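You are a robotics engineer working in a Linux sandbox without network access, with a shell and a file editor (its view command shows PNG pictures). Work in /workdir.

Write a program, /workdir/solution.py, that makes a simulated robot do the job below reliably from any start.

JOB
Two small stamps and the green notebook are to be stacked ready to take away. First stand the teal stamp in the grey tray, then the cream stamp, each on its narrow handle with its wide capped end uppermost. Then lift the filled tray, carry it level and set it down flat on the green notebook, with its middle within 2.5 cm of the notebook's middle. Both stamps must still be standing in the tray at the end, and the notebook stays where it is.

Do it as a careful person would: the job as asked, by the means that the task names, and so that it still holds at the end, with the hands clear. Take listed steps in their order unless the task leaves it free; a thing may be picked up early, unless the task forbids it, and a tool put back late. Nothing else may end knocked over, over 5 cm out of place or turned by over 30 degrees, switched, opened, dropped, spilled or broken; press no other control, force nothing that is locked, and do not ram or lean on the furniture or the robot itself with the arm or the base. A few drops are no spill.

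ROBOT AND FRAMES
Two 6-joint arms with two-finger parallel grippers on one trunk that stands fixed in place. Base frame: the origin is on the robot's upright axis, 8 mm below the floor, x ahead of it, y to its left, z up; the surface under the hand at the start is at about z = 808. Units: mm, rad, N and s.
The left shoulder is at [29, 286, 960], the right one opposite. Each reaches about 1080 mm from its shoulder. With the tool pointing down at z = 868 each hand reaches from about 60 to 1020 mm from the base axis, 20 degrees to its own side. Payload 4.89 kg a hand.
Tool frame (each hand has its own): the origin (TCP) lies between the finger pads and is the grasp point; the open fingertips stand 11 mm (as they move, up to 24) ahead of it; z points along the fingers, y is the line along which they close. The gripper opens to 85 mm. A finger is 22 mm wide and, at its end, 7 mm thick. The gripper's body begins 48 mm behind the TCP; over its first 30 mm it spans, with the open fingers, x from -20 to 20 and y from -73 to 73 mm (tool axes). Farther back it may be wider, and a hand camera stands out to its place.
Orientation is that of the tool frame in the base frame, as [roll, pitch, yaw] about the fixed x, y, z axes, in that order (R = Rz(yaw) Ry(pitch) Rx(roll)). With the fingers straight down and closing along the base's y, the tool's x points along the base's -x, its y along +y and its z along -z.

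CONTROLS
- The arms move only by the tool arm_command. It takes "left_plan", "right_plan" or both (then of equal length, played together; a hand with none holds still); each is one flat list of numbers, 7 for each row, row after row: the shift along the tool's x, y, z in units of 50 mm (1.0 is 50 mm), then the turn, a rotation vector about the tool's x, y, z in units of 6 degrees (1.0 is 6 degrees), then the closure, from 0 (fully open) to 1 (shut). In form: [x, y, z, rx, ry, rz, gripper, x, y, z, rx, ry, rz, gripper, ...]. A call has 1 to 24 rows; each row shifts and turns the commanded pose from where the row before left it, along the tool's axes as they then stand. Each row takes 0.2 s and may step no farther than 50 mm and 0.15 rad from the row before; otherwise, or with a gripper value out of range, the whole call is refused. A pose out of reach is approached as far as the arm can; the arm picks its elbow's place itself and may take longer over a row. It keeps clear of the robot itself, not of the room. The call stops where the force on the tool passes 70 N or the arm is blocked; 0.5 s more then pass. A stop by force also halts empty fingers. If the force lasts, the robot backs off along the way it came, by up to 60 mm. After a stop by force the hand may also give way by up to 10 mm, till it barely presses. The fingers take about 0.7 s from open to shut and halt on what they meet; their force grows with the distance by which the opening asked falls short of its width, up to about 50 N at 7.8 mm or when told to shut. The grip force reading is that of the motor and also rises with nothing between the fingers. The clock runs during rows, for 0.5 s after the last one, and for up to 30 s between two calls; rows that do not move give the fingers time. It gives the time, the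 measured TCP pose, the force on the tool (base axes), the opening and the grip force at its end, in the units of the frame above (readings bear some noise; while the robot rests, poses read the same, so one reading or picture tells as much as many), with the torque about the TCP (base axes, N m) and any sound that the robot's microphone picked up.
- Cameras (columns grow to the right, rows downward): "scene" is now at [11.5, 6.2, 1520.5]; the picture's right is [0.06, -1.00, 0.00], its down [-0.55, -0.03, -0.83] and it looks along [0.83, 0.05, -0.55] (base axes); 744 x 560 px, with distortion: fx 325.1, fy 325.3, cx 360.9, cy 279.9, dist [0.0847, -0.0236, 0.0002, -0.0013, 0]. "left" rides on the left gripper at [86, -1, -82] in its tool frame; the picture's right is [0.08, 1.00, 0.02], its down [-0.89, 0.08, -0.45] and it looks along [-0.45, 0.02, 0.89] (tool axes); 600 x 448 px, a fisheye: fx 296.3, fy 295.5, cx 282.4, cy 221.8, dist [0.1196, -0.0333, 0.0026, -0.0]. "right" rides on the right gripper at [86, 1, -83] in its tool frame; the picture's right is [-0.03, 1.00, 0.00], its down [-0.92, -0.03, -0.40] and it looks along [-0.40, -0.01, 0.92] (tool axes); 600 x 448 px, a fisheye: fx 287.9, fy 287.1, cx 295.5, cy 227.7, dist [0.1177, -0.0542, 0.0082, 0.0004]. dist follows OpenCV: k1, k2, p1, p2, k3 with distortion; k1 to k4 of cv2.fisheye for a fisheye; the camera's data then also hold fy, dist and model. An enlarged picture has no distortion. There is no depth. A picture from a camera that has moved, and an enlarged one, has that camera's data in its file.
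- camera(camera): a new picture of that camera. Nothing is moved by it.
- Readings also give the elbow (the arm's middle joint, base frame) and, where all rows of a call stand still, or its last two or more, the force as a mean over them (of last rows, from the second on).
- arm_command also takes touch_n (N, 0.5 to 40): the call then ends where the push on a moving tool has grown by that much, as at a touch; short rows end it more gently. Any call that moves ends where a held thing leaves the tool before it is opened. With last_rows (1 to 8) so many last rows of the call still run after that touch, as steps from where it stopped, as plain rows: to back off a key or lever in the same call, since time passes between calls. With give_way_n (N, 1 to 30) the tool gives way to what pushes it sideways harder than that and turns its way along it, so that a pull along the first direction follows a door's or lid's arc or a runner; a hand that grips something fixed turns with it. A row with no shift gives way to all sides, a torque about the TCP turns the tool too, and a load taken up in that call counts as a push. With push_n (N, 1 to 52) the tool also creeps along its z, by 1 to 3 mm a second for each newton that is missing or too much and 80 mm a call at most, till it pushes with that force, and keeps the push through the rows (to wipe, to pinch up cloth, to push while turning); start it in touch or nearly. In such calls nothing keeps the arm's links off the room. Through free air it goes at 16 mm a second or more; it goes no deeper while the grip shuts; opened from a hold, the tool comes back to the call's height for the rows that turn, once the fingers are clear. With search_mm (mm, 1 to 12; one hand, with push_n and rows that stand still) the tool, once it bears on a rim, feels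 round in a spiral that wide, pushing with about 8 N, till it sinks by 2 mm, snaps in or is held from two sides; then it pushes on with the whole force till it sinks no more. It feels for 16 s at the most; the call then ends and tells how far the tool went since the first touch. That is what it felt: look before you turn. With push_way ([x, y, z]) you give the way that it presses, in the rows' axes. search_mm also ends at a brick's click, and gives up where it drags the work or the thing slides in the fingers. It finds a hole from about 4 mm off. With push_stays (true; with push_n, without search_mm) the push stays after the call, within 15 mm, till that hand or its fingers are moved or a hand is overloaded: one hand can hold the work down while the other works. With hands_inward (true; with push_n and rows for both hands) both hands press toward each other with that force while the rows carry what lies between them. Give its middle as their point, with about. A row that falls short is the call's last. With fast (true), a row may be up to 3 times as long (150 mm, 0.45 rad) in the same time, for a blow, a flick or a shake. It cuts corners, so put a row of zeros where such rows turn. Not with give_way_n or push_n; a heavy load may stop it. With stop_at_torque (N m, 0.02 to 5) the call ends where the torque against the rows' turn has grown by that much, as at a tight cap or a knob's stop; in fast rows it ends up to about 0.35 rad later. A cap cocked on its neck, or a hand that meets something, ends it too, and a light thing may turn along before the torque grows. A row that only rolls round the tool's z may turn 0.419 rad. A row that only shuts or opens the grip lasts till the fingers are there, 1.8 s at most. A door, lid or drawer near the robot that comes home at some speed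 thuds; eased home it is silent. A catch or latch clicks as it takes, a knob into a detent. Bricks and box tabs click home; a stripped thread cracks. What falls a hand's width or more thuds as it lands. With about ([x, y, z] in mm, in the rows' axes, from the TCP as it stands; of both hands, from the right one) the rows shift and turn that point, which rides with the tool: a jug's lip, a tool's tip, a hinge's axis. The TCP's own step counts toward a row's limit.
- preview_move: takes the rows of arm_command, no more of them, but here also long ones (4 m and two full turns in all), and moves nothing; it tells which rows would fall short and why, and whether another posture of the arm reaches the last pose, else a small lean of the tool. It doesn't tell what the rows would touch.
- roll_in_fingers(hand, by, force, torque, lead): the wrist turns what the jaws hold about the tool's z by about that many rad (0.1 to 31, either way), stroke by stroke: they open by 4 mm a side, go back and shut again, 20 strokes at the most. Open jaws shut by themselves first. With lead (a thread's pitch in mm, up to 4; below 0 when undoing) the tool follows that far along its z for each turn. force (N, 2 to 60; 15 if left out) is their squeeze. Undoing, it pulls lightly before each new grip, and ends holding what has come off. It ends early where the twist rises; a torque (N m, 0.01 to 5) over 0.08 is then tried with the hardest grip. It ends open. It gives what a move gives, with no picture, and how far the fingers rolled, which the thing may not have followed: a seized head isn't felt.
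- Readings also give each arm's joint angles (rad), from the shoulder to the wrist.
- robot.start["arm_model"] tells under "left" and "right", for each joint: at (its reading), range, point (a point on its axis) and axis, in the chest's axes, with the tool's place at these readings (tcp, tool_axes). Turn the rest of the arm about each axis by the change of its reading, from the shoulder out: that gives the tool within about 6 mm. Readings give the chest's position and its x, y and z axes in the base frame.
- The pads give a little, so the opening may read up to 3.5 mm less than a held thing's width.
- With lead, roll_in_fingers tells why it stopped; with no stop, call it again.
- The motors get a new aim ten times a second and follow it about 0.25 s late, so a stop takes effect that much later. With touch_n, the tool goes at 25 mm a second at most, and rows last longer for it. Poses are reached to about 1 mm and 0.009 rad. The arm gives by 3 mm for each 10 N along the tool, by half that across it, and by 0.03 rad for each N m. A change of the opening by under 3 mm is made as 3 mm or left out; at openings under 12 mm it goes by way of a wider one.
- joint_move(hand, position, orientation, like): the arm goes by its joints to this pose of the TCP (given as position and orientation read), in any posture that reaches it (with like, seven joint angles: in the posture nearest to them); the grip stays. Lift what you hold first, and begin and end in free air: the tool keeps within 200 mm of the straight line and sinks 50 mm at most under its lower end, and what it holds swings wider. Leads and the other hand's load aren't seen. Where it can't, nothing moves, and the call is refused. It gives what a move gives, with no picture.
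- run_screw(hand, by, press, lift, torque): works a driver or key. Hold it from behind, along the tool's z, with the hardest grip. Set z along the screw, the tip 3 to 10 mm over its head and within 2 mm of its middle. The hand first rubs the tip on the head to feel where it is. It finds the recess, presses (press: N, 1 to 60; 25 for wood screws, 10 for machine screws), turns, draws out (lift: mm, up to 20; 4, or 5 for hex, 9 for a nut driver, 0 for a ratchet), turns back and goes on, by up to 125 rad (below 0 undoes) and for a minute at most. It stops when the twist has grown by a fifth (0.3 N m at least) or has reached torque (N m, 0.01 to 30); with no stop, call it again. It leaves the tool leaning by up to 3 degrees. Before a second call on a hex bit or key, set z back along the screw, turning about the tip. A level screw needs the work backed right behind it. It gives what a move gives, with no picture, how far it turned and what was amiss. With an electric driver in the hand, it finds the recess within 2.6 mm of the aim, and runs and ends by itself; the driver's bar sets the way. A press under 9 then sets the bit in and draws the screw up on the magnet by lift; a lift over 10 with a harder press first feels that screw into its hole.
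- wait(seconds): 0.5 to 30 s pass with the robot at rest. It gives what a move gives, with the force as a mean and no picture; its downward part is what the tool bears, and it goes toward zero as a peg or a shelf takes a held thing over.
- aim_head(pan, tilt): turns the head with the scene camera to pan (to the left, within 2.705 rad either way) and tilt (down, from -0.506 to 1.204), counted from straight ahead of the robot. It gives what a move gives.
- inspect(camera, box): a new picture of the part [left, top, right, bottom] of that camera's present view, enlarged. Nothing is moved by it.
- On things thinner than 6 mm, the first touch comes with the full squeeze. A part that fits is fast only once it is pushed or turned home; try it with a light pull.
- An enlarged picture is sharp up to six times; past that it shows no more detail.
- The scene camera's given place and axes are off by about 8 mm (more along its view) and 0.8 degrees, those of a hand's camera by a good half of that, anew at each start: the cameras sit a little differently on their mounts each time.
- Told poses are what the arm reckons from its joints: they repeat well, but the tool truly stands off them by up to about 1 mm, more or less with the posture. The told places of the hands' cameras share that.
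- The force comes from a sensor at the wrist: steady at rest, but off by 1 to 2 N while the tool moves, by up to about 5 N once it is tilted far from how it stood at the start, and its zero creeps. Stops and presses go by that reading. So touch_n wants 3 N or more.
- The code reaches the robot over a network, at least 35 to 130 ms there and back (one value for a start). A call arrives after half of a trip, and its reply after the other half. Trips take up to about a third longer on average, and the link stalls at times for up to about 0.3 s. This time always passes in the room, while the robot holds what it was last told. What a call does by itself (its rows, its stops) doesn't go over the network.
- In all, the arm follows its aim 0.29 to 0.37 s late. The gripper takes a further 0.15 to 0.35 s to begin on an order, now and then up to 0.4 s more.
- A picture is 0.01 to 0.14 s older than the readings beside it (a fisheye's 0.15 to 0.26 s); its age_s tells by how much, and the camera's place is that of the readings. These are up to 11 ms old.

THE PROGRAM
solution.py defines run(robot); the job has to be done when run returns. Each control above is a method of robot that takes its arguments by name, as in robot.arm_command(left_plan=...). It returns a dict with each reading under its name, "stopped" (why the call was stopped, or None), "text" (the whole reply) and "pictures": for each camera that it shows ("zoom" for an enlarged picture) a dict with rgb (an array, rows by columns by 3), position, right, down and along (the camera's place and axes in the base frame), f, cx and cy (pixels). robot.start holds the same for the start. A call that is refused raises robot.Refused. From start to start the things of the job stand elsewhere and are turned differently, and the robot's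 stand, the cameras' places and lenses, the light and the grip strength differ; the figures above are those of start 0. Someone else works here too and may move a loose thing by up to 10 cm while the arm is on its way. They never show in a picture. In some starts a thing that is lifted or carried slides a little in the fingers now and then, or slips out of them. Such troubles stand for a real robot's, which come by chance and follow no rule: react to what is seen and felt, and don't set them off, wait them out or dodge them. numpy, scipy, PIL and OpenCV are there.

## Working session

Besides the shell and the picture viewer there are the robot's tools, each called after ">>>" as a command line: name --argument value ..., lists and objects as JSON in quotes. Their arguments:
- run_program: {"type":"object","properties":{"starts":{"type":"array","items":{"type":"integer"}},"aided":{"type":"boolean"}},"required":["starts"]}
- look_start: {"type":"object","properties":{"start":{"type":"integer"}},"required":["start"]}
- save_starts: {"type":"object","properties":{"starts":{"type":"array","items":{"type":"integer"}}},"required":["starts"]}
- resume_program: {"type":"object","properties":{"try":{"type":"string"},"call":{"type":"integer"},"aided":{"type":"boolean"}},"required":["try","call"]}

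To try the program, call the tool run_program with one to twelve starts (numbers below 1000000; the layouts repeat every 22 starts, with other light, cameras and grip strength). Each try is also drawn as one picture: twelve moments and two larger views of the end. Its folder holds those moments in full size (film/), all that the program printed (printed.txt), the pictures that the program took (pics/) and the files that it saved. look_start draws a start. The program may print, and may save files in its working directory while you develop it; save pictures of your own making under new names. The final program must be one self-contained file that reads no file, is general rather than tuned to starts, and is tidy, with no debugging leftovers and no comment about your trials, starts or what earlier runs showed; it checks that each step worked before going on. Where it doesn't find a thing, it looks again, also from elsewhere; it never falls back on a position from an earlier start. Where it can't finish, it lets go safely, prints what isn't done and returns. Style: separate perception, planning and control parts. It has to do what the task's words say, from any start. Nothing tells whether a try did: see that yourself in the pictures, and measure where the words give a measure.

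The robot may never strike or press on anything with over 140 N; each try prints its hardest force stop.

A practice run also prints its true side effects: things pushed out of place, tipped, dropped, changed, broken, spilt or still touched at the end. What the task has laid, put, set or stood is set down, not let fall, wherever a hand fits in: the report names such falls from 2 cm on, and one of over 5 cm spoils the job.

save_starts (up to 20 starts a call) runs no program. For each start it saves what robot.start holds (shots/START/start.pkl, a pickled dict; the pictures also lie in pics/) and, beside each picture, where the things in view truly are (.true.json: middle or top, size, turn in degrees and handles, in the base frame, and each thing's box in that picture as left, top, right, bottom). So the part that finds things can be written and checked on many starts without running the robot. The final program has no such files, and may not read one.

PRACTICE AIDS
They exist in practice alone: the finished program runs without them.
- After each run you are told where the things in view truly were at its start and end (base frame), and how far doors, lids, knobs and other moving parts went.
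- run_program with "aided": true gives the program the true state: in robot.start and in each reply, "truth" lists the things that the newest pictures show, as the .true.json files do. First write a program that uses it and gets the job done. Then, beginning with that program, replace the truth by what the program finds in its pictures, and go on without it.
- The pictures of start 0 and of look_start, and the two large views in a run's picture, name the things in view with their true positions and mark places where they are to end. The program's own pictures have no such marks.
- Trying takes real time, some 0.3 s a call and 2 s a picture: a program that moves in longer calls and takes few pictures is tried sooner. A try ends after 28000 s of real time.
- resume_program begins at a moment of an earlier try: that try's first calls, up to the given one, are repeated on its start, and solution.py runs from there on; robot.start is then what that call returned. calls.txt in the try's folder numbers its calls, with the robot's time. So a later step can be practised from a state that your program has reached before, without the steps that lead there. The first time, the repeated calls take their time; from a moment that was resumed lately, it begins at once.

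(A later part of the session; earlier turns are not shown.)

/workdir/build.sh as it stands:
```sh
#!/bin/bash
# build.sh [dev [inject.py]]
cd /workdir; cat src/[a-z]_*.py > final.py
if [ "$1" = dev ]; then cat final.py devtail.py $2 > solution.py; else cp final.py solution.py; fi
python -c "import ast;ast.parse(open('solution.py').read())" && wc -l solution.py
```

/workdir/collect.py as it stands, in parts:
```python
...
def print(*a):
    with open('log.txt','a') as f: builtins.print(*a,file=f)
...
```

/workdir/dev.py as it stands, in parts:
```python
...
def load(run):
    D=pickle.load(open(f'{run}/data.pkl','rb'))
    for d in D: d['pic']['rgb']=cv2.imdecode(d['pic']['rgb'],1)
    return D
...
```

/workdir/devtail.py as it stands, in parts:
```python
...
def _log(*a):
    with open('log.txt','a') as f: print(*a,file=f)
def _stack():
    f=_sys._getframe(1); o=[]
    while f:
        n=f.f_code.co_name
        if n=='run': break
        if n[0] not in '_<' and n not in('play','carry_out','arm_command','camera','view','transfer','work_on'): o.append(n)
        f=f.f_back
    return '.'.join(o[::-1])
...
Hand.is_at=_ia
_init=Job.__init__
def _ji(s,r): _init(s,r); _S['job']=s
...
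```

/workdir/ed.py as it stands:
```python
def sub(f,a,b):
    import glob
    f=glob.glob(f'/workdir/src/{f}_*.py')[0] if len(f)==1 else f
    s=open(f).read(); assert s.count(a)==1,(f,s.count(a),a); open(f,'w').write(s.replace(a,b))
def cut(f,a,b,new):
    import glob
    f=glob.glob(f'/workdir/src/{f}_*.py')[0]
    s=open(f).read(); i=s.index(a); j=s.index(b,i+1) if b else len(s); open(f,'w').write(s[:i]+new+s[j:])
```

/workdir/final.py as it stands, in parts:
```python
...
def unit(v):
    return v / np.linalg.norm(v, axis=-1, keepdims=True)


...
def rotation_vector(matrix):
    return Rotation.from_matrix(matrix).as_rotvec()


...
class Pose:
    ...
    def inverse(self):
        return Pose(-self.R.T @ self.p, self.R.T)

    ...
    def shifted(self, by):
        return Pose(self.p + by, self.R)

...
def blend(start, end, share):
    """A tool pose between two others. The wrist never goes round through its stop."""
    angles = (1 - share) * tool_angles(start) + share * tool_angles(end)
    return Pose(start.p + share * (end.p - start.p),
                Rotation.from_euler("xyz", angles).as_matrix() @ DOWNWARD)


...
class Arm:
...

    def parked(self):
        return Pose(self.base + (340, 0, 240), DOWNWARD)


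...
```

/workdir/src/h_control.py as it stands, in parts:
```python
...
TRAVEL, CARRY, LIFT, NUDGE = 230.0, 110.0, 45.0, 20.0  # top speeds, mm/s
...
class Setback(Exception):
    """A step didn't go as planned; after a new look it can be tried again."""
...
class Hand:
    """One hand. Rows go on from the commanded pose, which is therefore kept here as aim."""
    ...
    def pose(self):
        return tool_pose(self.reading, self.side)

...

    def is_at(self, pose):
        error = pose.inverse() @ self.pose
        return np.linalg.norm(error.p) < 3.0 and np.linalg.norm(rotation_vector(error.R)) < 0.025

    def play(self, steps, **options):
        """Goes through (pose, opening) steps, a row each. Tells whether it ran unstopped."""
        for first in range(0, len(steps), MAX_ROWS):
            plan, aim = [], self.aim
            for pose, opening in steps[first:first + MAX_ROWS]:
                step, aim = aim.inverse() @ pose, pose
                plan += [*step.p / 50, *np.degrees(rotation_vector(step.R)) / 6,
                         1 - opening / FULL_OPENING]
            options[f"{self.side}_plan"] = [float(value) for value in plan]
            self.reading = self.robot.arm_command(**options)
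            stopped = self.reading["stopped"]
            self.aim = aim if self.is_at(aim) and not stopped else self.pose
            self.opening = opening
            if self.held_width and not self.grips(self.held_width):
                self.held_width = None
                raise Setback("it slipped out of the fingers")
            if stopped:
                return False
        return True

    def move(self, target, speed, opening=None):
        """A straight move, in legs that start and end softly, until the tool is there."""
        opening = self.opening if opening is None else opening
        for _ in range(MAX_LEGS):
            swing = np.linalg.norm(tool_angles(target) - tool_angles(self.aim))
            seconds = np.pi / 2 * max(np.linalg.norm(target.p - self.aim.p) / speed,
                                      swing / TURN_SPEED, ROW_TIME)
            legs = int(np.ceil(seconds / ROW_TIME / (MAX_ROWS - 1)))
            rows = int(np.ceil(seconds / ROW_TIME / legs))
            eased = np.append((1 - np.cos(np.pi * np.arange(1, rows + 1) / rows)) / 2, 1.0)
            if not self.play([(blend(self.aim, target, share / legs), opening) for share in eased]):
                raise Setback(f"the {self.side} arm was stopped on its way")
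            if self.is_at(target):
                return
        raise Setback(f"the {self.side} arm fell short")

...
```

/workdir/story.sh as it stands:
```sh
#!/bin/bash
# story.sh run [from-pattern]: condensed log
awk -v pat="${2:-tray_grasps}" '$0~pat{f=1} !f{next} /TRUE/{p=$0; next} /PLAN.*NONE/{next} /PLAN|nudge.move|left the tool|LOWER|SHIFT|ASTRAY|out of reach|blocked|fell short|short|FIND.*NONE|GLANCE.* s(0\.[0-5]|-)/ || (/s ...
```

>>> run_program --starts '[55,60,61,62,63,64,65,66]' --aided true

```text
start 55: the program ran to its end; ended at 445 s after 248 calls; force stops 0; side effects: none; picture: runs/016_start55/film.png
truly, at the start (base frame, mm): teal stamp middle [627.0, 2.0, 819.0], turned -88.0 degrees; grey stamp tray top [849.0, 298.0, 807.0], turned -68.0 degrees; cream stamp middle [633.0, -108.0, 819.0], turned -85.0 degrees; grey stamp tray middle [849.0, 298.0, 814.0], turned -68.0 degrees; green notebook middle [884.0, 118.0, 810.0], turned -164.0 degrees; cream stamp cap middle [633.0, -108.0, 833.0], turned -85.0 degrees; stamped sheet middle [853.0, -155.0, 804.0], its own corners [[747.0, -57.0, 806.0], [759.0, -269.0, 804.0], [963.0, -255.0, 807.0], [946.0, -41.0, 804.0]], 100% lying open; blank white sheet middle [771.0, 513.0, 804.0], its own corners [[683.0, 606.0, 806.0], [714.0, 399.0, 807.0], [860.0, 420.0, 804.0], [829.0, 628.0, 804.0]], 100% lying open; violet ink pad lid middle [869.0, -374.0, 815.0], turned to -0.0 degrees (shut 0.0, open 178.0); violet ink pad middle [869.0, -375.0, 808.0], turned -119.0 degrees; teal stamp cap middle [627.0, 2.0, 833.0], turned -88.0 degrees; pink stamp middle [957.0, -378.0, 822.0], turned -44.0 degrees; pink stamp cap middle [957.0, -378.0, 809.0], turned -44.0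 degrees; red ink pad lid middle [935.0, 483.0, 815.0], turned to -0.0 degrees (shut 0.0, open 178.0); red ink pad middle [935.0, 482.0, 808.0], turned -72.0 degrees
truly, at the end (base frame, mm): teal stamp middle [903.0, 147.0, 836.0], turned -26.0 degrees; grey stamp tray top [882.0, 118.0, 820.0], turned -21.0 degrees; cream stamp middle [877.0, 78.0, 836.0], turned 15.0 degrees; grey stamp tray middle [882.0, 118.0, 827.0], turned -21.0 degrees; green notebook middle [884.0, 118.0, 810.0], turned -164.0 degrees
truly, parts that move: violet ink pad lid turns from 0 (shut) to 178 (open) degrees: -0 at the start, -0 to -0 on the way, -0 at the end; red ink pad lid turns from 0 (shut) to 178 (open) degrees: -0 at the start, -0 to -0 on the way, -0 at the end; desk lamp switch slides from 0 (shut) to 2 (open) mm: -0 at the start, -0 to -0 on the way, -0 at the end
INJECT drop tray
Trying again to set the filled tray on the notebook: it slipped out of the fingers.
Trying again to set the filled tray on the notebook: it slipped out of the fingers.

start 60: the program ran to its end; ended at 620 s after 384 calls; force stops 0; side effects: stamp cream tipped; picture: runs/016_start60/film.png
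truly, at the start (base frame, mm): teal stamp middle [678.0, -72.0, 817.0], turned -95.0 degrees; grey stamp tray top [824.0, 228.0, 805.0], turned -103.0 degrees; cream stamp middle [681.0, -166.0, 817.0], turned -89.0 degrees; grey stamp tray middle [824.0, 228.0, 812.0], turned -103.0 degrees; green notebook middle [865.0, 6.0, 807.0], turned 50.0 degrees; cream stamp cap middle [681.0, -166.0, 831.0], turned -89.0 degrees; teal stamp cap middle [678.0, -72.0, 831.0], turned -95.0 degrees; violet ink pad lid middle [772.0, -413.0, 813.0], turned to -0.0 degrees (shut 0.0, open 178.0); violet ink pad middle [773.0, -414.0, 806.0], turned -73.0 degrees; blank white sheet middle [894.0, 429.0, 801.0], its own corners [[820.0, 533.0, 804.0], [821.0, 323.0, 804.0], [969.0, 324.0, 801.0], [968.0, 534.0, 801.0]], 100% lying open; stamped sheet middle [881.0, -245.0, 801.0], its own corners [[790.0, -132.0, 803.0], [772.0, -344.0, 801.0], [976.0, -360.0, 804.0], [989.0, -145.0, 801.0]], 100% lying open
truly, at the end (base frame, mm): teal stamp middle [859.0, 212.0, 821.0], turned -79.0 degrees; grey stamp tray top [824.0, 228.0, 805.0], turned -103.0 degrees; cream stamp middle [678.0, -171.0, 813.0], turned 144.0 degrees; grey stamp tray middle [824.0, 228.0, 812.0], turned -103.0 degrees; green notebook middle [865.0, 6.0, 807.0], turned 50.0 degrees
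truly, parts that move: violet ink pad lid turns from 0 (shut) to 178 (open) degrees: -0 at the start, -0 to -0 on the way, -0 at the end; red ink pad lid turns from 0 (shut) to 178 (open) degrees: -0 at the start, -0 to -0 on the way, -0 at the end
INJECT tipin cream
Trying again to stand the cream stamp in the tray: it slipped out of the fingers.
Trying again to stand the cream stamp in the tray: the left arm fell short.
Trying again to stand the cream stamp in the tray: the left arm fell short.
Trying again to stand the cream stamp in the tray: the left arm fell short.
Trying again to stand the cream stamp in the tray: the left arm fell short.
Trying again to stand the cream stamp in the tray: the left arm fell short.
Trying again to stand the cream stamp in the tray: the left arm fell short.
Trying again to stand the cream stamp in the tray: the left arm fell short.
Trying again to stand the cream stamp in the tray: the left arm fell short.
Trying again to stand the cream stamp in the tray: the left arm fell short.
Trying again to stand the cream stamp in the tray: the left arm fell short.
Trying again to stand the cream stamp in the tray: the left arm fell short.
Trying again to stand the cream stamp in the tray: the left arm fell short.
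Trying again to stand the cream stamp in the tray: the left arm fell short.
Trying again to stand the cream stamp in the tray: the left arm fell short.
Trying again to stand the cream stamp in the tray: the left arm fell short.
Trying again to stand the cream stamp in the tray: the left arm fell short.
Trying again to stand the cream stamp in the tray: the left arm fell short.
Not done: stand the cream stamp in the tray.
Not done: set the filled tray on the notebook.

start 61: the program ran to its end; ended at 611 s after 374 calls; force stops 0; side effects: stamp cream tipped; picture: runs/016_start61/film.png
truly, at the start (base frame, mm): teal stamp middle [638.0, -109.0, 820.0], turned -99.0 degrees; grey stamp tray top [600.0, 81.0, 808.0], turned -74.0 degrees; cream stamp middle [641.0, -202.0, 820.0], turned -100.0 degrees; grey stamp tray middle [600.0, 81.0, 815.0], turned -74.0 degrees; green notebook middle [928.0, 52.0, 810.0], turned 84.0 degrees; cream stamp cap middle [641.0, -202.0, 834.0], turned -100.0 degrees; teal stamp cap middle [638.0, -109.0, 834.0], turned -99.0 degrees; blank white sheet middle [856.0, 379.0, 804.0], its own corners [[780.0, 482.0, 807.0], [785.0, 273.0, 807.0], [933.0, 276.0, 804.0], [928.0, 486.0, 804.0]], 100% lying open; stamped sheet middle [854.0, -294.0, 804.0], its own corners [[761.0, -184.0, 806.0], [746.0, -396.0, 804.0], [950.0, -408.0, 807.0], [960.0, -193.0, 804.0]], 100% lying open
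truly, at the end (base frame, mm): teal stamp middle [638.0, 84.0, 824.0], turned -37.0 degrees; grey stamp tray top [600.0, 81.0, 808.0], turned -74.0 degrees; cream stamp middle [640.0, -203.0, 816.0], turned -38.0 degrees; grey stamp tray middle [600.0, 81.0, 815.0], turned -74.0 degrees; green notebook middle [928.0, 52.0, 810.0], turned 84.0 degrees
truly, parts that move: violet ink pad lid turns from 0 (shut) to 178 (open) degrees: -0 at the start, -0 to -0 on the way, -0 at the end; red ink pad lid turns from 0 (shut) to 178 (open) degrees: -0 at the start, -0 to -0 on the way, -0 at the end
INJECT drop tray
Trying again to set the filled tray on the notebook: it slipped out of the fingers.
Trying again to stand the teal stamp in the tray: the cream stamp was no longer in its place.
Trying again to stand the cream stamp in the tray: the left arm fell short.
Trying again to stand the cream stamp in the tray: the left arm fell short.
Trying again to stand the cream stamp in the tray: the left arm fell short.
Trying again to stand the cream stamp in the tray: the left arm fell short.
Trying again to stand the cream stamp in the tray: the left arm fell short.
Trying again to stand the cream stamp in the tray: the left arm fell short.
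Trying again to stand the cream stamp in the tray: the left arm fell short.
Trying again to stand the cream stamp in the tray: the left arm fell short.
Trying again to stand the cream stamp in the tray: the left arm fell short.
Trying again to stand the cream stamp in the tray: the left arm fell short.
Trying again to stand the cream stamp in the tray: the left arm fell short.
Trying again to stand the cream stamp in the tray: the left arm fell short.
Not done: stand the cream stamp in the tray.
Not done: set the filled tray on the notebook.

start 62: the program ran to its end; ended at 199 s after 117 calls; force stops 0; side effects: none; picture: runs/016_start62/film.png
truly, at the start (base frame, mm): teal stamp middle [614.0, -55.0, 818.0], turned -79.0 degrees; grey stamp tray top [545.0, 271.0, 806.0], turned -95.0 degrees; cream stamp middle [617.0, -156.0, 818.0], turned -86.0 degrees; grey stamp tray middle [545.0, 271.0, 813.0], turned -95.0 degrees; green notebook middle [830.0, -1.0, 808.0], turned 1.0 degrees; cream stamp cap middle [617.0, -156.0, 832.0], turned -86.0 degrees; teal stamp cap middle [614.0, -55.0, 832.0], turned -79.0 degrees; stamped sheet middle [826.0, -244.0, 802.0], its own corners [[733.0, -133.0, 804.0], [718.0, -345.0, 802.0], [923.0, -357.0, 805.0], [932.0, -142.0, 802.0]], 100% lying open; violet ink pad lid middle [757.0, -417.0, 814.0], turned to -0.0 degrees (shut 0.0, open 178.0); violet ink pad middle [756.0, -418.0, 807.0], turned -142.0 degrees; blank white sheet middle [826.0, 430.0, 802.0], its own corners [[749.0, 533.0, 805.0], [755.0, 323.0, 805.0], [902.0, 327.0, 802.0], [897.0, 537.0, 802.0]], 100% lying open; red ink pad lid middle [953.0, 383.0, 814.0], turned to -0.0 degrees (shut 0.0, open 178.0)
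truly, at the end (base frame, mm): teal stamp middle [825.0, -36.0, 835.0], turned -139.0 degrees; grey stamp tray top [833.0, 1.0, 819.0], turned -179.0 degrees; cream stamp middle [819.0, 38.0, 835.0], turned -138.0 degrees; grey stamp tray middle [833.0, 1.0, 826.0], turned -179.0 degrees; green notebook middle [830.0, -1.0, 808.0], turned 1.0 degrees
truly, parts that move: violet ink pad lid turns from 0 (shut) to 178 (open) degrees: -0 at the start, -0 to -0 on the way, -0 at the end; red ink pad lid turns from 0 (shut) to 178 (open) degrees: -0 at the start, -0 to -0 on the way, -0 at the end
INJECT drop tray
Trying again to set the filled tray on the notebook: it slipped out of the fingers.
Trying again to set the filled tray on the notebook: it slipped out of the fingers.

start 63: the program ran to its end; ended at 347 s after 187 calls; force stops 0; side effects: none; picture: runs/016_start63/film.png
truly, at the start (base frame, mm): teal stamp middle [626.0, -56.0, 823.0], turned -84.0 degrees; grey stamp tray top [594.0, 238.0, 811.0], turned -74.0 degrees; cream stamp middle [634.0, -158.0, 823.0], turned -92.0 degrees; grey stamp tray middle [594.0, 238.0, 818.0], turned -74.0 degrees; green notebook middle [897.0, 95.0, 813.0], turned 140.0 degrees; cream stamp cap middle [634.0, -158.0, 837.0], turned -92.0 degrees; teal stamp cap middle [626.0, -56.0, 837.0], turned -84.0 degrees; stamped sheet middle [841.0, -220.0, 807.0], its own corners [[741.0, -116.0, 809.0], [740.0, -328.0, 807.0], [945.0, -326.0, 810.0], [941.0, -112.0, 807.0]], 100% lying open; violet ink pad lid middle [845.0, -411.0, 819.0], turned to -0.0 degrees (shut 0.0, open 178.0); violet ink pad middle [845.0, -412.0, 812.0], turned -113.0 degrees; blank white sheet middle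 [797.0, 452.0, 807.0], its own corners [[714.0, 550.0, 809.0], [733.0, 341.0, 810.0], [881.0, 354.0, 807.0], [862.0, 563.0, 807.0]], 100% lying open
truly, at the end (base frame, mm): teal stamp middle [885.0, 145.0, 840.0], turned -2.0 degrees; grey stamp tray top [893.0, 97.0, 824.0], turned -40.0 degrees; cream stamp middle [872.0, 63.0, 840.0], turned -111.0 degrees; grey stamp tray middle [893.0, 97.0, 831.0], turned -40.0 degrees; green notebook middle [897.0, 95.0, 813.0], turned 141.0 degrees
truly, parts that move: violet ink pad lid turns from 0 (shut) to 178 (open) degrees: -0 at the start, -0 to -0 on the way, -0 at the end; red ink pad lid turns from 0 (shut) to 178 (open) degrees: -0 at the start, -0 to -0 on the way, -0 at the end
INJECT drop tray
Trying again to set the filled tray on the notebook: it slipped out of the fingers.
Trying again to stand the cream stamp in the tray: the fingers met something on the way to it.

start 64: the program ran to its end; ended at 561 s after 301 calls; force stops 0; side effects: none; picture: runs/016_start64/film.png
truly, at the start (base frame, mm): teal stamp middle [604.0, -49.0, 823.0], turned -80.0 degrees; grey stamp tray top [514.0, 107.0, 811.0], turned -98.0 degrees; cream stamp middle [624.0, -155.0, 823.0], turned -105.0 degrees; grey stamp tray middle [514.0, 107.0, 818.0], turned -98.0 degrees; green notebook middle [839.0, 6.0, 814.0], turned 28.0 degrees; violet ink pad lid middle [733.0, -418.0, 819.0], turned to -0.0 degrees (shut 0.0, open 178.0); violet ink pad middle [733.0, -419.0, 812.0], turned -108.0 degrees; cream stamp cap middle [624.0, -155.0, 837.0], turned -105.0 degrees; teal stamp cap middle [604.0, -49.0, 837.0], turned -80.0 degrees; stamped sheet middle [824.0, -236.0, 808.0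], its own corners [[728.0, -128.0, 810.0], [718.0, -340.0, 808.0], [923.0, -347.0, 811.0], [928.0, -132.0, 808.0]], 100% lying open; pink stamp middle [891.0, -485.0, 826.0], turned -51.0 degrees; pink stamp cap middle [891.0, -485.0, 813.0], turned -51.0 degrees
truly, at the end (base frame, mm): teal stamp middle [857.0, -24.0, 840.0], turned 2.0 degrees; grey stamp tray top [843.0, 7.0, 824.0], turned -142.0 degrees; cream stamp middle [813.0, 32.0, 840.0], turned 1.0 degrees; grey stamp tray middle [843.0, 7.0, 831.0], turned -142.0 degrees; green notebook middle [839.0, 6.0, 814.0], turned 28.0 degrees
truly, parts that move: violet ink pad lid turns from 0 (shut) to 178 (open) degrees: -0 at the start, -0 to -0 on the way, -0 at the end; red ink pad lid turns from 0 (shut) to 178 (open) degrees: -0 at the start, -0 to -0 on the way, -0 at the end
INJECT drop tray
Trying again to set the filled tray on the notebook: it slipped out of the fingers.
Trying again to stand the teal stamp in the tray: the left arm fell short.

start 65: the program ran to its end; ended at 236 s after 121 calls; force stops 0; side effects: none; picture: runs/016_start65/film.png
truly, at the start (base frame, mm): teal stamp middle [655.0, 7.0, 819.0], turned -88.0 degrees; grey stamp tray top [718.0, 214.0, 807.0], turned -78.0 degrees; cream stamp middle [660.0, -111.0, 819.0], turned -75.0 degrees; grey stamp tray middle [718.0, 214.0, 814.0], turned -78.0 degrees; green notebook middle [968.0, 181.0, 810.0], turned -177.0 degrees; cream stamp cap middle [660.0, -111.0, 833.0], turned -75.0 degrees; teal stamp cap middle [655.0, 7.0, 833.0], turned -88.0 degrees; stamped sheet middle [876.0, -147.0, 804.0], its own corners [[769.0, -51.0, 806.0], [784.0, -263.0, 804.0], [988.0, -246.0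, 807.0], [968.0, -32.0, 804.0]], 100% lying open; violet ink pad lid middle [812.0, -387.0, 815.0], turned to -0.0 degrees (shut 0.0, open 178.0); violet ink pad middle [812.0, -388.0, 809.0], turned -88.0 degrees
truly, at the end (base frame, mm): teal stamp middle [993.0, 209.0, 836.0], turned -6.0 degrees; grey stamp tray top [966.0, 183.0, 820.0], turned -32.0 degrees; cream stamp middle [954.0, 147.0, 836.0], turned 41.0 degrees; grey stamp tray middle [966.0, 183.0, 827.0], turned -32.0 degrees; green notebook middle [968.0, 181.0, 810.0], turned -177.0 degrees
truly, parts that move: violet ink pad lid turns from 0 (shut) to 178 (open) degrees: -0 at the start, -0 to -0 on the way, -0 at the end; red ink pad lid turns from 0 (shut) to 178 (open) degrees: -0 at the start, -0 to -0 on the way, -0 at the end
INJECT tipin cream
Trying again to stand the cream stamp in the tray: it slipped out of the fingers.

start 66: the program ran to its end; ended at 158 s after 98 calls; force stops 0; side effects: none; picture: runs/016_start66/film.png
truly, at the start (base frame, mm): teal stamp middle [664.0, -119.0, 824.0], turned -97.0 degrees; grey stamp tray top [677.0, 102.0, 812.0], turned -110.0 degrees; cream stamp middle [637.0, -223.0, 824.0], turned -94.0 degrees; grey stamp tray middle [677.0, 102.0, 819.0], turned -110.0 degrees; green notebook middle [939.0, 26.0, 814.0], turned -147.0 degrees; cream stamp cap middle [637.0, -223.0, 838.0], turned -94.0 degrees; teal stamp cap middle [664.0, -119.0, 838.0], turned -97.0 degrees; violet ink pad lid middle [777.0, -536.0, 820.0], turned to -0.0 degrees (shut 0.0, open 178.0); violet ink pad middle [776.0, -537.0, 813.0], turned -142.0 degrees; stamped sheet middle [855.0, -316.0, 808.0], its own corners [[770.0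, -199.0, 810.0], [741.0, -410.0, 808.0], [944.0, -435.0, 811.0], [968.0, -222.0, 808.0]], 100% lying open
truly, at the end (base frame, mm): teal stamp middle [966.0, 11.0, 841.0], turned -82.0 degrees; grey stamp tray top [935.0, 26.0, 825.0], turned -109.0 degrees; cream stamp middle [898.0, 31.0, 841.0], turned -73.0 degrees; grey stamp tray middle [935.0, 26.0, 832.0], turned -109.0 degrees; green notebook middle [939.0, 26.0, 814.0], turned -147.0 degrees
truly, parts that move: violet ink pad lid turns from 0 (shut) to 178 (open) degrees: -0 at the start, -0 to -0 on the way, -0 at the end; red ink pad lid turns from 0 (shut) to 178 (open) degrees: -0 at the start, -0 to -0 on the way, -0 at the end
INJECT drop tray
Trying again to set the filled tray on the notebook: it slipped out of the fingers.
```

```bash
cd /workdir && for s in 60 61 64; do ./story.sh 016_start$s PLAN | grep -B2 -m3 -E "ASTRAY" | head -9; echo; done; cat runs/016*/log.txt | grep " DEV " | python -c "
import sys,numpy as np
a=np.array([[float(x) for x in l.split()[-2:]] for l in sys.stdin]); print(np.percentile(a,[50,90,99,100],axis=0).T)"; grep -c ASTRAY runs/016*/log.txt; grep -h "ASTRAY" runs/016_start{55,62,63,64,65,66}/log.txt | head -20
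```

```text
 LOWER pick None 
 TRUE teal [768, 69, 850] y-87 t0 | cream [681, -166, 817] y-89 t0 | tray [824, 228, 812] y-103 t0 
 ASTRAY move 168.9 0.1442
--
 LOWER pick None 
 TRUE teal [859, 212, 821] y-79 t0 | cream [733, 31, 856] y-78 t0 | tray [824, 228, 812] y-103 t0 
 ASTRAY move 203.7 0.1845
--
 LOWER ctw.pick None 

 PLAN cream standing_grasps tray 420 [623, -221, 830] [0, -50, -132] o60.0 room 17.0 lift 39 -> [560, 61, 850] [0, 33, 16] 
300.5 l pick.move [616.3, -244.6, 903.3] F [-0.2, -0.8, 0.5] w 60.8 gf 0.2 left hand out of reach, approached as far as the arm can: row 10 (row 
 ASTRAY pick.move 33.9 1.1756
 ASTRAY pick.move 33.9 1.1756
302.2 l pick.move [612.6, -237.5, 898.6] F [0.1, -1.0, 0.6] w 60.8 gf 0.0 left hand out of reach, approached as far as the arm can: row 5 (row 5
 ASTRAY pick.move 27.1 1.0415

259.5 l ctw.nudge.move [517.9, 83.1, 860.9] F [0.2, -0.4, 8.1] w 0.0 gf 50.3
 TRUE teal [532, 88, 824] y-36 t89 | cream [506, 54, 823] y0 t86 | tray [568, 63, 818] y-97 t0 
 ASTRAY ctw.nudge.move 5.7 0.0073
 ASTRAY ctw.nudge.move 5.7 0.0073
261.1 l ctw.nudge.move [517.2, 83.4, 860.4] F [1.9, -0.1, 19.5] w 0.0 gf 50.5
 TRUE teal [531, 89, 824] y-36 t90 | cream [506, 54, 823] y0 t86 | tray [568, 63, 818] y-97 t0 
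 ASTRAY ctw.nudge.move 5.0 0.0071

[[0.8    1.6    2.5    2.9   ]
 [0.0047 0.0083 0.0125 0.0155]]
runs/016_start55/log.txt:13
runs/016_start60/log.txt:346
runs/016_start61/log.txt:231
runs/016_start62/log.txt:2
runs/016_start63/log.txt:8
runs/016_start64/log.txt:14
runs/016_start65/log.txt:4
runs/016_start66/log.txt:1
      ASTRAY move 199.5 0.4224
      ASTRAY locate.look_at.visit.move 3.1 0.0032
      ASTRAY locate.look_at.visit.move 3.1 0.0032
      ASTRAY move 212.4 0.4877
      ASTRAY clear_the_way.move 243.3 1.0475
      ASTRAY clear_the_way.move 4.0 0.0098
      ASTRAY clear_the_way.move 4.0 0.0098
      ASTRAY clear_the_way.move 207.6 0.4369
      ASTRAY review.locate.look_at.visit.move 3.1 0.0080
      ASTRAY review.locate.look_at.visit.move 3.1 0.0080
      ASTRAY pick.move 43.0 1.0491
      ASTRAY move 181.0 0.8232
      ASTRAY move 221.9 1.4537
      ASTRAY move 217.0 0.2770
      ASTRAY move 200.2 0.3722
      ASTRAY move 191.8 0.4546
      ASTRAY clear_the_way.pick.move 31.3 1.1245
      ASTRAY review.locate.look_at.visit.move 46.8 1.1275
      ASTRAY clear_the_way.pick.move 34.1 1.1185
      ASTRAY clear_the_way.move 282.7 2.7594
```

```bash
cd /workdir && for s in 60 61; do grep -m1 -B3 -A12 "out of reach" runs/016_start$s/log.txt | grep -v ASTRAY | cut -c1-150; echo; done; grep -c "out of reach" runs/016*/log.txt; cat t_plan.py | head -20; python - <<'E'
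import pickle,numpy as np
s=pickle.load(open('shots/0/start.pkl','rb')); m=s['arm_model']['left']
for k,v in m.items(): print(k,v)
E
```

```text
      PIC 25
      FIND locate.spot cream [678, -171, 815] L83 s0.97 v1.00 err [0, 0, 2] T86 (0.3s)
      PLAN_TRANSFER cream standing_grasps tray 420 [662, -191, 827] [0, -50, -128] o60.0 room 17.0 lift 40 -> [779, 229, 849] [0, 33, -13] (0.0s)
148.8 l pick.move                    [659.2, -212.6, 904.1] F [-0.4, -0.2, -0.5] w 59.5 gf 0.1 left hand out of reach, approached as far as the arm ca
150.8 l pick.move                    [654.8, -206.7, 900.2] F [0.3, 0.1, -0.1] w 59.5 gf 0.0 left hand out of reach, approached as far as the arm can:
152.5 l pick.move                    [651.4, -199.1, 895.3] F [0.2, -0.6, 0.7] w 59.5 gf 0.0 left hand out of reach, approached as far as the arm can:
154.0 l pick.move                    [648.9, -194.3, 892.4] F [0.0, -1.2, 0.4] w 59.5 gf 0.1 left hand out of reach, approached as far as the arm can:
155.5 l pick.move                    [648.6, -191.1, 889.0] F [-0.2, -0.8, 0.7] w 59.5 gf 0.0 left hand out of reach, approached as far as the arm can

      PIC 55
      FIND locate.spot cream [640, -203, 819] L83 s0.97 v1.00 err [0, 0, 3] T87 (0.3s)
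      PLAN_TRANSFER cream standing_grasps tray 420 [623, -221, 830] [0, -50, -132] o60.0 room 17.0 lift 39 -> [560, 61, 850] [0, 33, 16] (0.0s)
300.5 l pick.move                    [616.3, -244.6, 903.3] F [-0.2, -0.8, 0.5] w 60.8 gf 0.2 left hand out of reach, approached as far as the arm can
302.2 l pick.move                    [612.6, -237.5, 898.6] F [0.1, -1.0, 0.6] w 60.8 gf 0.0 left hand out of reach, approached as far as the arm can:
303.9 l pick.move                    [610.5, -229.9, 894.5] F [0.3, -1.3, 0.8] w 60.8 gf 0.1 left hand out of reach, approached as far as the arm can:
305.2 l pick.move                    [609.7, -227.3, 893.0] F [0.1, -1.4, 0.9] w 60.8 gf 0.1 left hand out of reach, approached as far as the arm can:
306.5 l pick.move                    [610.0, -224.6, 891.2] F [0.0, -1.5, 1.1] w 60.8 gf 0.1 left hand out of reach, approached as far as the arm can:

runs/016_start55/log.txt:0
runs/016_start60/log.txt:170
runs/016_start61/log.txt:114
runs/016_start62/log.txt:0
runs/016_start63/log.txt:0
runs/016_start64/log.txt:0
runs/016_start65/log.txt:0
runs/016_start66/log.txt:0
import pickle,json,sys,time
from final import *
TN={'teal':'teal stamp','cream':'cream stamp','tray':'grey stamp tray','notebook':'green notebook'}
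def pp(p): return f"{np.round(p.p).astype(int).tolist()} {np.round(np.degrees(tool_angles(p))*[1,-1,1]).astype(int).tolist()[1:]}"
def setup(n):
    s=pickle.load(open(f'/workdir/shots/{n}/start.pkl','rb')); T={}
    for c in('scene','left','right'): T.update({t['name']:t for t in json.load(open(f'/workdir/shots/{n}/pics/000_{c}.true.json'))['things'] if 'centre' in t})
    z=T['teal stamp']['centre'][2]-16; d=Desk(z)
    for k,v in TN.items():
        t=T[v]; d.note(k,Pose(np.array(t['centre'][:2]+[z]),turn(np.radians(t['yaw']+(90 if t['size'][0]<t['size'][1] else 0))*UP)))
    return s,d
if __name__=='__main__':
  for n in range(22):
    s,d=setup(n); arm=Arm(s,'left'); o=[];t0=time.time()
    gap=-d.inside('notebook',d.poses['tray'].point(surface_points('tray'))).max()
    for k,g in(('teal',standing_grasps),('cream',standing_grasps),('tray',tray_grasps)):
        t=plan_transfer(k,d,arm,g)
        if k=='tray': o.append(f"{pp(t.grasp.tool).split('] ')[1]} o{t.grasp.opening:.0f} r{d.room(t.grasp.tool.point(gripper_points(t.grasp.opening))):.0f} {np.round(d.poses[k].local(t.grasp.tool.point(24*UP)))} {pp(t.release)}")
        d.move(k,t.release@t.grasp.tool.inverse()@d.poses[k])
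    print(n,' | '.join(o),round(flat_distance(d.middle('tray'),d.middle('notebook'))),round(time.time()-t0,1),'gap',round(gap))
at [0.22672, 0.07295, 0.0, 1.68302, 1.75615, 1.57027, 0.22654]
range [[-2.96706, 2.96706], [-1.65806, 1.95477], [0.0, 0.0], [0.03491, 2.86234], [-1.15192, 4.76475], [-2.96706, 2.96706], [-3.05433, 3.05433]]
point [[60.0, 420.0, 0.0], [29.0, 285.5, 0.0], [29.0, 285.5, 0.0], [88.6, 406.2, 423.9], [464.1, 319.6, 351.7], [435.5, 195.9, 351.7], [533.0, 173.3, 251.7]]
axis [[0.0, 0.0, -1.0], [0.2248, 0.9744, 0.0], [0.0, 0.0, 0.0], [0.2248, 0.9744, 0.0], [-0.2248, -0.9744, 0.0], [0.9744, -0.2248, 0.0001], [0.0001, 0.0005, 1.0]]
slides [False, False, False, False, False, False, False]
tcp [533.0, 173.3, 109.6]
tool_axes [[-1.0, 0.0002, 0.0001], [0.0002, 1.0, -0.0005], [-0.0001, -0.0005, -1.0]]
```

```bash
cd /workdir && python - <<'E'
from ed import *
cut('h','    def is_at(self','    def play(','''    def missed(self, aim):
        """Whether the arm ended off this aim, other than by giving way to a push."""
        error = aim.inverse() @ self.pose
        off = np.linalg.norm(error.p) > 3.0 or np.linalg.norm(rotation_vector(error.R)) > 0.025
        pushed = np.linalg.norm(self.reading[f"{self.side}_contact_force"]) > 4.0
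        return "out of reach" in self.reading["text"] or (off and not pushed)

''')
sub('h','self.aim = aim if self.is_at(aim) and not stopped else self.pose','self.aim = self.pose if stopped or self.missed(aim) else aim')
sub('h','''            if not self.play([(blend(self.aim, target, share / legs), opening) for share in eased]):
                raise Setback(f"the {self.side} arm was stopped on its way")
            if self.is_at(target):
''','''            way = [blend(self.aim, target, share / legs) for share in eased]
            if speed == TRAVEL:
                way = [self.arm.drawn_in(pose) for pose in way]
            if not self.play([(pose, opening) for pose in way]):
                raise Setback(f"the {self.side} arm was stopped on its way")
            if legs == 1 and not self.missed(way[-1]):
''')
sub('g','''    def parked(self):''','''    def drawn_in(self, pose):
        """The pose, brought toward the shoulder as far as it takes to reach it."""
        inward = unit((self.base - pose.p) * (1, 1, 0))
        nearer = (pose.shifted(by * inward) for by in range(0, 120, 2))
        return next(filter(self.reaches, nearer), pose)

    def parked(self):''')
s=open('devtail.py').read(); i=s.index('_isat='); j=s.index('_init=Job')
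s=s[:i]+'''_ms=Hand.missed
def _ia(s,p):
    e=p.inverse()@s.pose; o=_ms(s,p)
    if _sys._getframe(1).f_code.co_name=='play': _log('      ASTRAY' if o else '      DEV',_stack(),f"{np.linalg.norm(e.p):.1f} {np.linalg.norm(rotation_vector(e.R)):.4f}")
    return o
Hand.missed=_ia
'''+s[j:]
open('devtail.py','w').write(s)
E
./build.sh dev inj.py; ./story.sh 016_start63 | grep -v ASTRAY | head -32;  echo; ./story.sh 016_start64 | grep -vE "ASTRAY|LOWER" | head -50
```

```text
1387 solution.py
 PLAN tray tray_grasps notebook 420 [576, 284, 839] [0, 15, 16] o20 room 7.1 lift 34 -> [855, 125, 852] [0, 15, 51] 
 TRUE teal [630, 241, 826] y-38 t0 | cream [561, 221, 826] y-40 t0 | tray [594, 238, 817] y-74 t0 
 LOWER pick -1.8 
 TRUE teal [805, 193, 830] y-9 t10 | cream [761, 135, 827] y63 t96 | tray [809, 143, 827] y-47 t10 
 PLAN tray tray_grasps table 420 [837, 108, 858] [-10, 16, 46] o20 room 7.8 lift 36 -> [603, 190, 842] [0, 15, 16] 
 LOWER pick None 
 TRUE teal [611, 282, 829] y-36 t1 | cream [544, 251, 823] y7 t87 | tray [592, 237, 819] y-74 t1 
 LOWER set_down 4.1 
 TRUE teal [612, 281, 827] y-36 t0 | cream [545, 251, 823] y7 t87 | tray [592, 236, 818] y-74 t0 
 PLAN cream laying_grasps table 420 [543, 256, 840] [0, 0, 109] o36.0 room 2.4 lift 29 -> [631, -161, 835] [0, 2, -127] 
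 TRUE teal [612, 281, 827] y-36 t0 | cream [544, 251, 823] y7 t87 | tray [592, 236, 818] y-74 t0 
 LOWER ctw.pick 5.4 
 PLAN cream laying_grasps table 420 [543, 255, 839] [0, 0, 110] o36.0 room 2.2 lift 30 -> [631, -161, 835] [0, 1, -127] 
 TRUE teal [611, 281, 827] y-36 t0 | cream [544, 251, 823] y7 t87 | tray [591, 236, 818] y-74 t0 
 LOWER ctw.pick None 
 TRUE teal [611, 281, 827] y-36 t0 | cream [570, 115, 851] y-75 t86 | tray [591, 236, 818] y-74 t0 
 TRUE teal [611, 281, 827] y-36 t0 | cream [600, -19, 851] y-155 t85 | tray [591, 236, 818] y-74 t0 
 TRUE teal [611, 281, 827] y-36 t0 | cream [635, -158, 818] y124 t85 | tray [591, 236, 818] y-74 t0 
 LOWER ctw.set_down 1.3 
 TRUE teal [611, 281, 827] y-36 t0 | cream [635, -158, 818] y128 t86 | tray [591, 236, 818] y-74 t0 
 PLAN cream standing_grasps tray 420 [617, -177, 832] [0, -50, -132] o60.0 room 17.0 lift 40 -> [551, 216, 854] [0, 31, 16] 
 LOWER pick -4.8 
 TRUE teal [611, 281, 827] y-36 t0 | cream [577, 32, 855] y148 t46 | tray [591, 236, 818] y-74 t0 
 TRUE teal [611, 281, 827] y-36 t0 | cream [559, 219, 827] y-145 t6 | tray [591, 236, 818] y-74 t0 
 LOWER set_down 2.5 
 TRUE teal [611, 281, 827] y-36 t0 | cream [557, 219, 827] y-144 t0 | tray [591, 236, 818] y-74 t0 
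 PLAN tray tray_grasps notebook 420 [564, 279, 839] [0, 15, 16] o20 room 7.0 lift 34 -> [848, 117, 852] [0, 15, 50] 
 TRUE teal [611, 281, 826] y-36 t0 | cream [557, 219, 826] y-144 t0 | tray [591, 236, 818] y-74 t0 
 LOWER pick -1.9 
 TRUE teal [752, 214, 860] y-19 t1 | cream [718, 139, 860] y-127 t1 | tray [745, 166, 851] y-57 t1 
 TRUE teal [887, 146, 842] y-2 t3 | cream [876, 65, 846] y-110 t3 | tray [894, 98, 835] y-40 t3 
 LOWER set_down 11.1 

 PLAN tray tray_grasps notebook 420 [516, 156, 839] [0, 15, -8] o20 room 7.1 lift 34 -> [878, 39, 852] [0, 15, -54] 
 TRUE teal [691, 28, 830] y-104 t93 | cream [665, 50, 828] y-59 t94 | tray [719, 40, 830] y-126 t8 
 PLAN tray tray_grasps table 420 [741, 81, 856] [8, 19, -38] o20 room 8.5 lift 35 -> [516, 156, 839] [0, 15, -8] 
 TRUE teal [697, 78, 832] y-125 t94 | cream [662, 67, 830] y-26 t76 | tray [719, 43, 835] y-126 t11 
 TRUE teal [468, 140, 824] y-42 t89 | cream [451, 98, 823] y0 t86 | tray [513, 106, 821] y-98 t3 
 TRUE teal [468, 141, 823] y-37 t87 | cream [452, 98, 823] y0 t86 | tray [514, 106, 818] y-98 t0 
174.5 l ctw.nudge.move [431.3, 154.1, 906.2] F [0.2, 0.6, -0.3] w 0.0 gf 49.1
 DEV ctw.nudge.move 0.7 0.0041
 DEV ctw.nudge.move 0.7 0.0041
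182.5 l ctw.nudge.move [462.0, 129.0, 856.2] F [-0.5, 1.2, 1.9] w 0.0 gf 48.6
 TRUE teal [488, 125, 823] y-35 t86 | cream [472, 82, 823] y2 t86 | tray [534, 91, 818] y-96 t0 
 DEV ctw.nudge.move 1.0 0.0045
 DEV ctw.nudge.move 1.0 0.0045
 TRUE teal [487, 125, 823] y-35 t87 | cream [472, 82, 823] y2 t86 | tray [534, 91, 818] y-96 t0 
200.9 l ctw.nudge.move [450.6, 138.4, 905.5] F [0.0, 0.6, 0.0] w 0.0 gf 48.5
 DEV ctw.nudge.move 0.7 0.0023
 DEV ctw.nudge.move 0.7 0.0023
208.9 l ctw.nudge.move [481.2, 112.9, 856.8] F [-0.9, 0.9, 1.7] w 0.0 gf 48.6
 TRUE teal [506, 109, 823] y-37 t87 | cream [490, 66, 823] y1 t86 | tray [551, 76, 818] y-97 t0 
 DEV ctw.nudge.move 1.4 0.0012
 DEV ctw.nudge.move 1.4 0.0012
 TRUE teal [505, 109, 823] y-35 t87 | cream [490, 66, 823] y1 t86 | tray [551, 76, 818] y-97 t0 
226.1 l ctw.nudge.move [468.7, 122.0, 906.4] F [0.7, 0.5, 0.4] w 0.0 gf 49.1
 DEV ctw.nudge.move 0.9 0.0043
 DEV ctw.nudge.move 0.9 0.0043
234.2 l ctw.nudge.move [499.8, 97.1, 858.0] F [-1.7, 1.0, 3.6] w 0.0 gf 48.9
 TRUE teal [523, 95, 824] y-39 t88 | cream [506, 54, 823] y0 t86 | tray [568, 63, 818] y-97 t0 
 DEV ctw.nudge.move 2.5 0.0048
 DEV ctw.nudge.move 2.5 0.0048
 TRUE teal [521, 97, 823] y-27 t87 | cream [506, 54, 823] y0 t86 | tray [568, 63, 818] y-97 t0 
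251.4 l ctw.nudge.move [485.6, 108.9, 906.2] F [0.4, 0.4, 0.5] w 0.0 gf 48.9
 DEV ctw.nudge.move 1.3 0.0012
 DEV ctw.nudge.move 1.3 0.0012
259.5 l ctw.nudge.move [517.9, 83.1, 860.9] F [0.2, -0.4, 8.1] w 0.0 gf 50.3
 TRUE teal [532, 88, 824] y-36 t89 | cream [506, 54, 823] y0 t86 | tray [568, 63, 818] y-97 t0 
261.1 l ctw.nudge.move [517.2, 83.4, 860.4] F [1.9, -0.1, 19.5] w 0.0 gf 50.5
 TRUE teal [531, 89, 824] y-36 t90 | cream [506, 54, 823] y0 t86 | tray [568, 63, 818] y-97 t0 
262.5 l ctw.nudge.move [517.5, 82.6, 859.9] F [3.3, 0.0, 27.8] w 0.0 gf 50.8
 TRUE teal [531, 88, 824] y-36 t89 | cream [506, 54, 823] y0 t86 | tray [567, 63, 818] y-97 t0 
263.9 l ctw.nudge.move [517.2, 83.1, 859.8] F [4.1, -2.1, 36.7] w 0.0 gf 51.0
 TRUE teal [531, 89, 824] y-36 t89 | cream [506, 54, 823] y0 t86 | tray [567, 63, 818] y-97 t0 
265.3 l ctw.nudge.move [517.4, 83.0, 859.4] F [7.0, -2.4, 44.1] w 0.0 gf 51.0
 TRUE teal [530, 89, 823] y-36 t88 | cream [505, 55, 823] y0 t86 | tray [566, 63, 818] y-97 t0 
 TRUE teal [525, 93, 823] y-36 t87 | cream [505, 55, 823] y0 t86 | tray [566, 63, 818] y-97 t0 
284.6 l ctw.nudge.move [478.2, 109.6, 907.7] F [-0.8, -1.1, 0.1] w 0.0 gf 49.0
 DEV ctw.nudge.move 0.6 0.0030
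 DEV ctw.nudge.move 0.6 0.0030
292.6 l ctw.nudge.move [508.9, 84.2, 858.8] F [-2.1, -0.9, 3.1] w 0.0 gf 49.0
 TRUE teal [529, 90, 824] y-32 t90 | cream [505, 55, 823] y0 t86 | tray [566, 63, 818] y-97 t0 
 DEV ctw.nudge.move 1.2 0.0030
```

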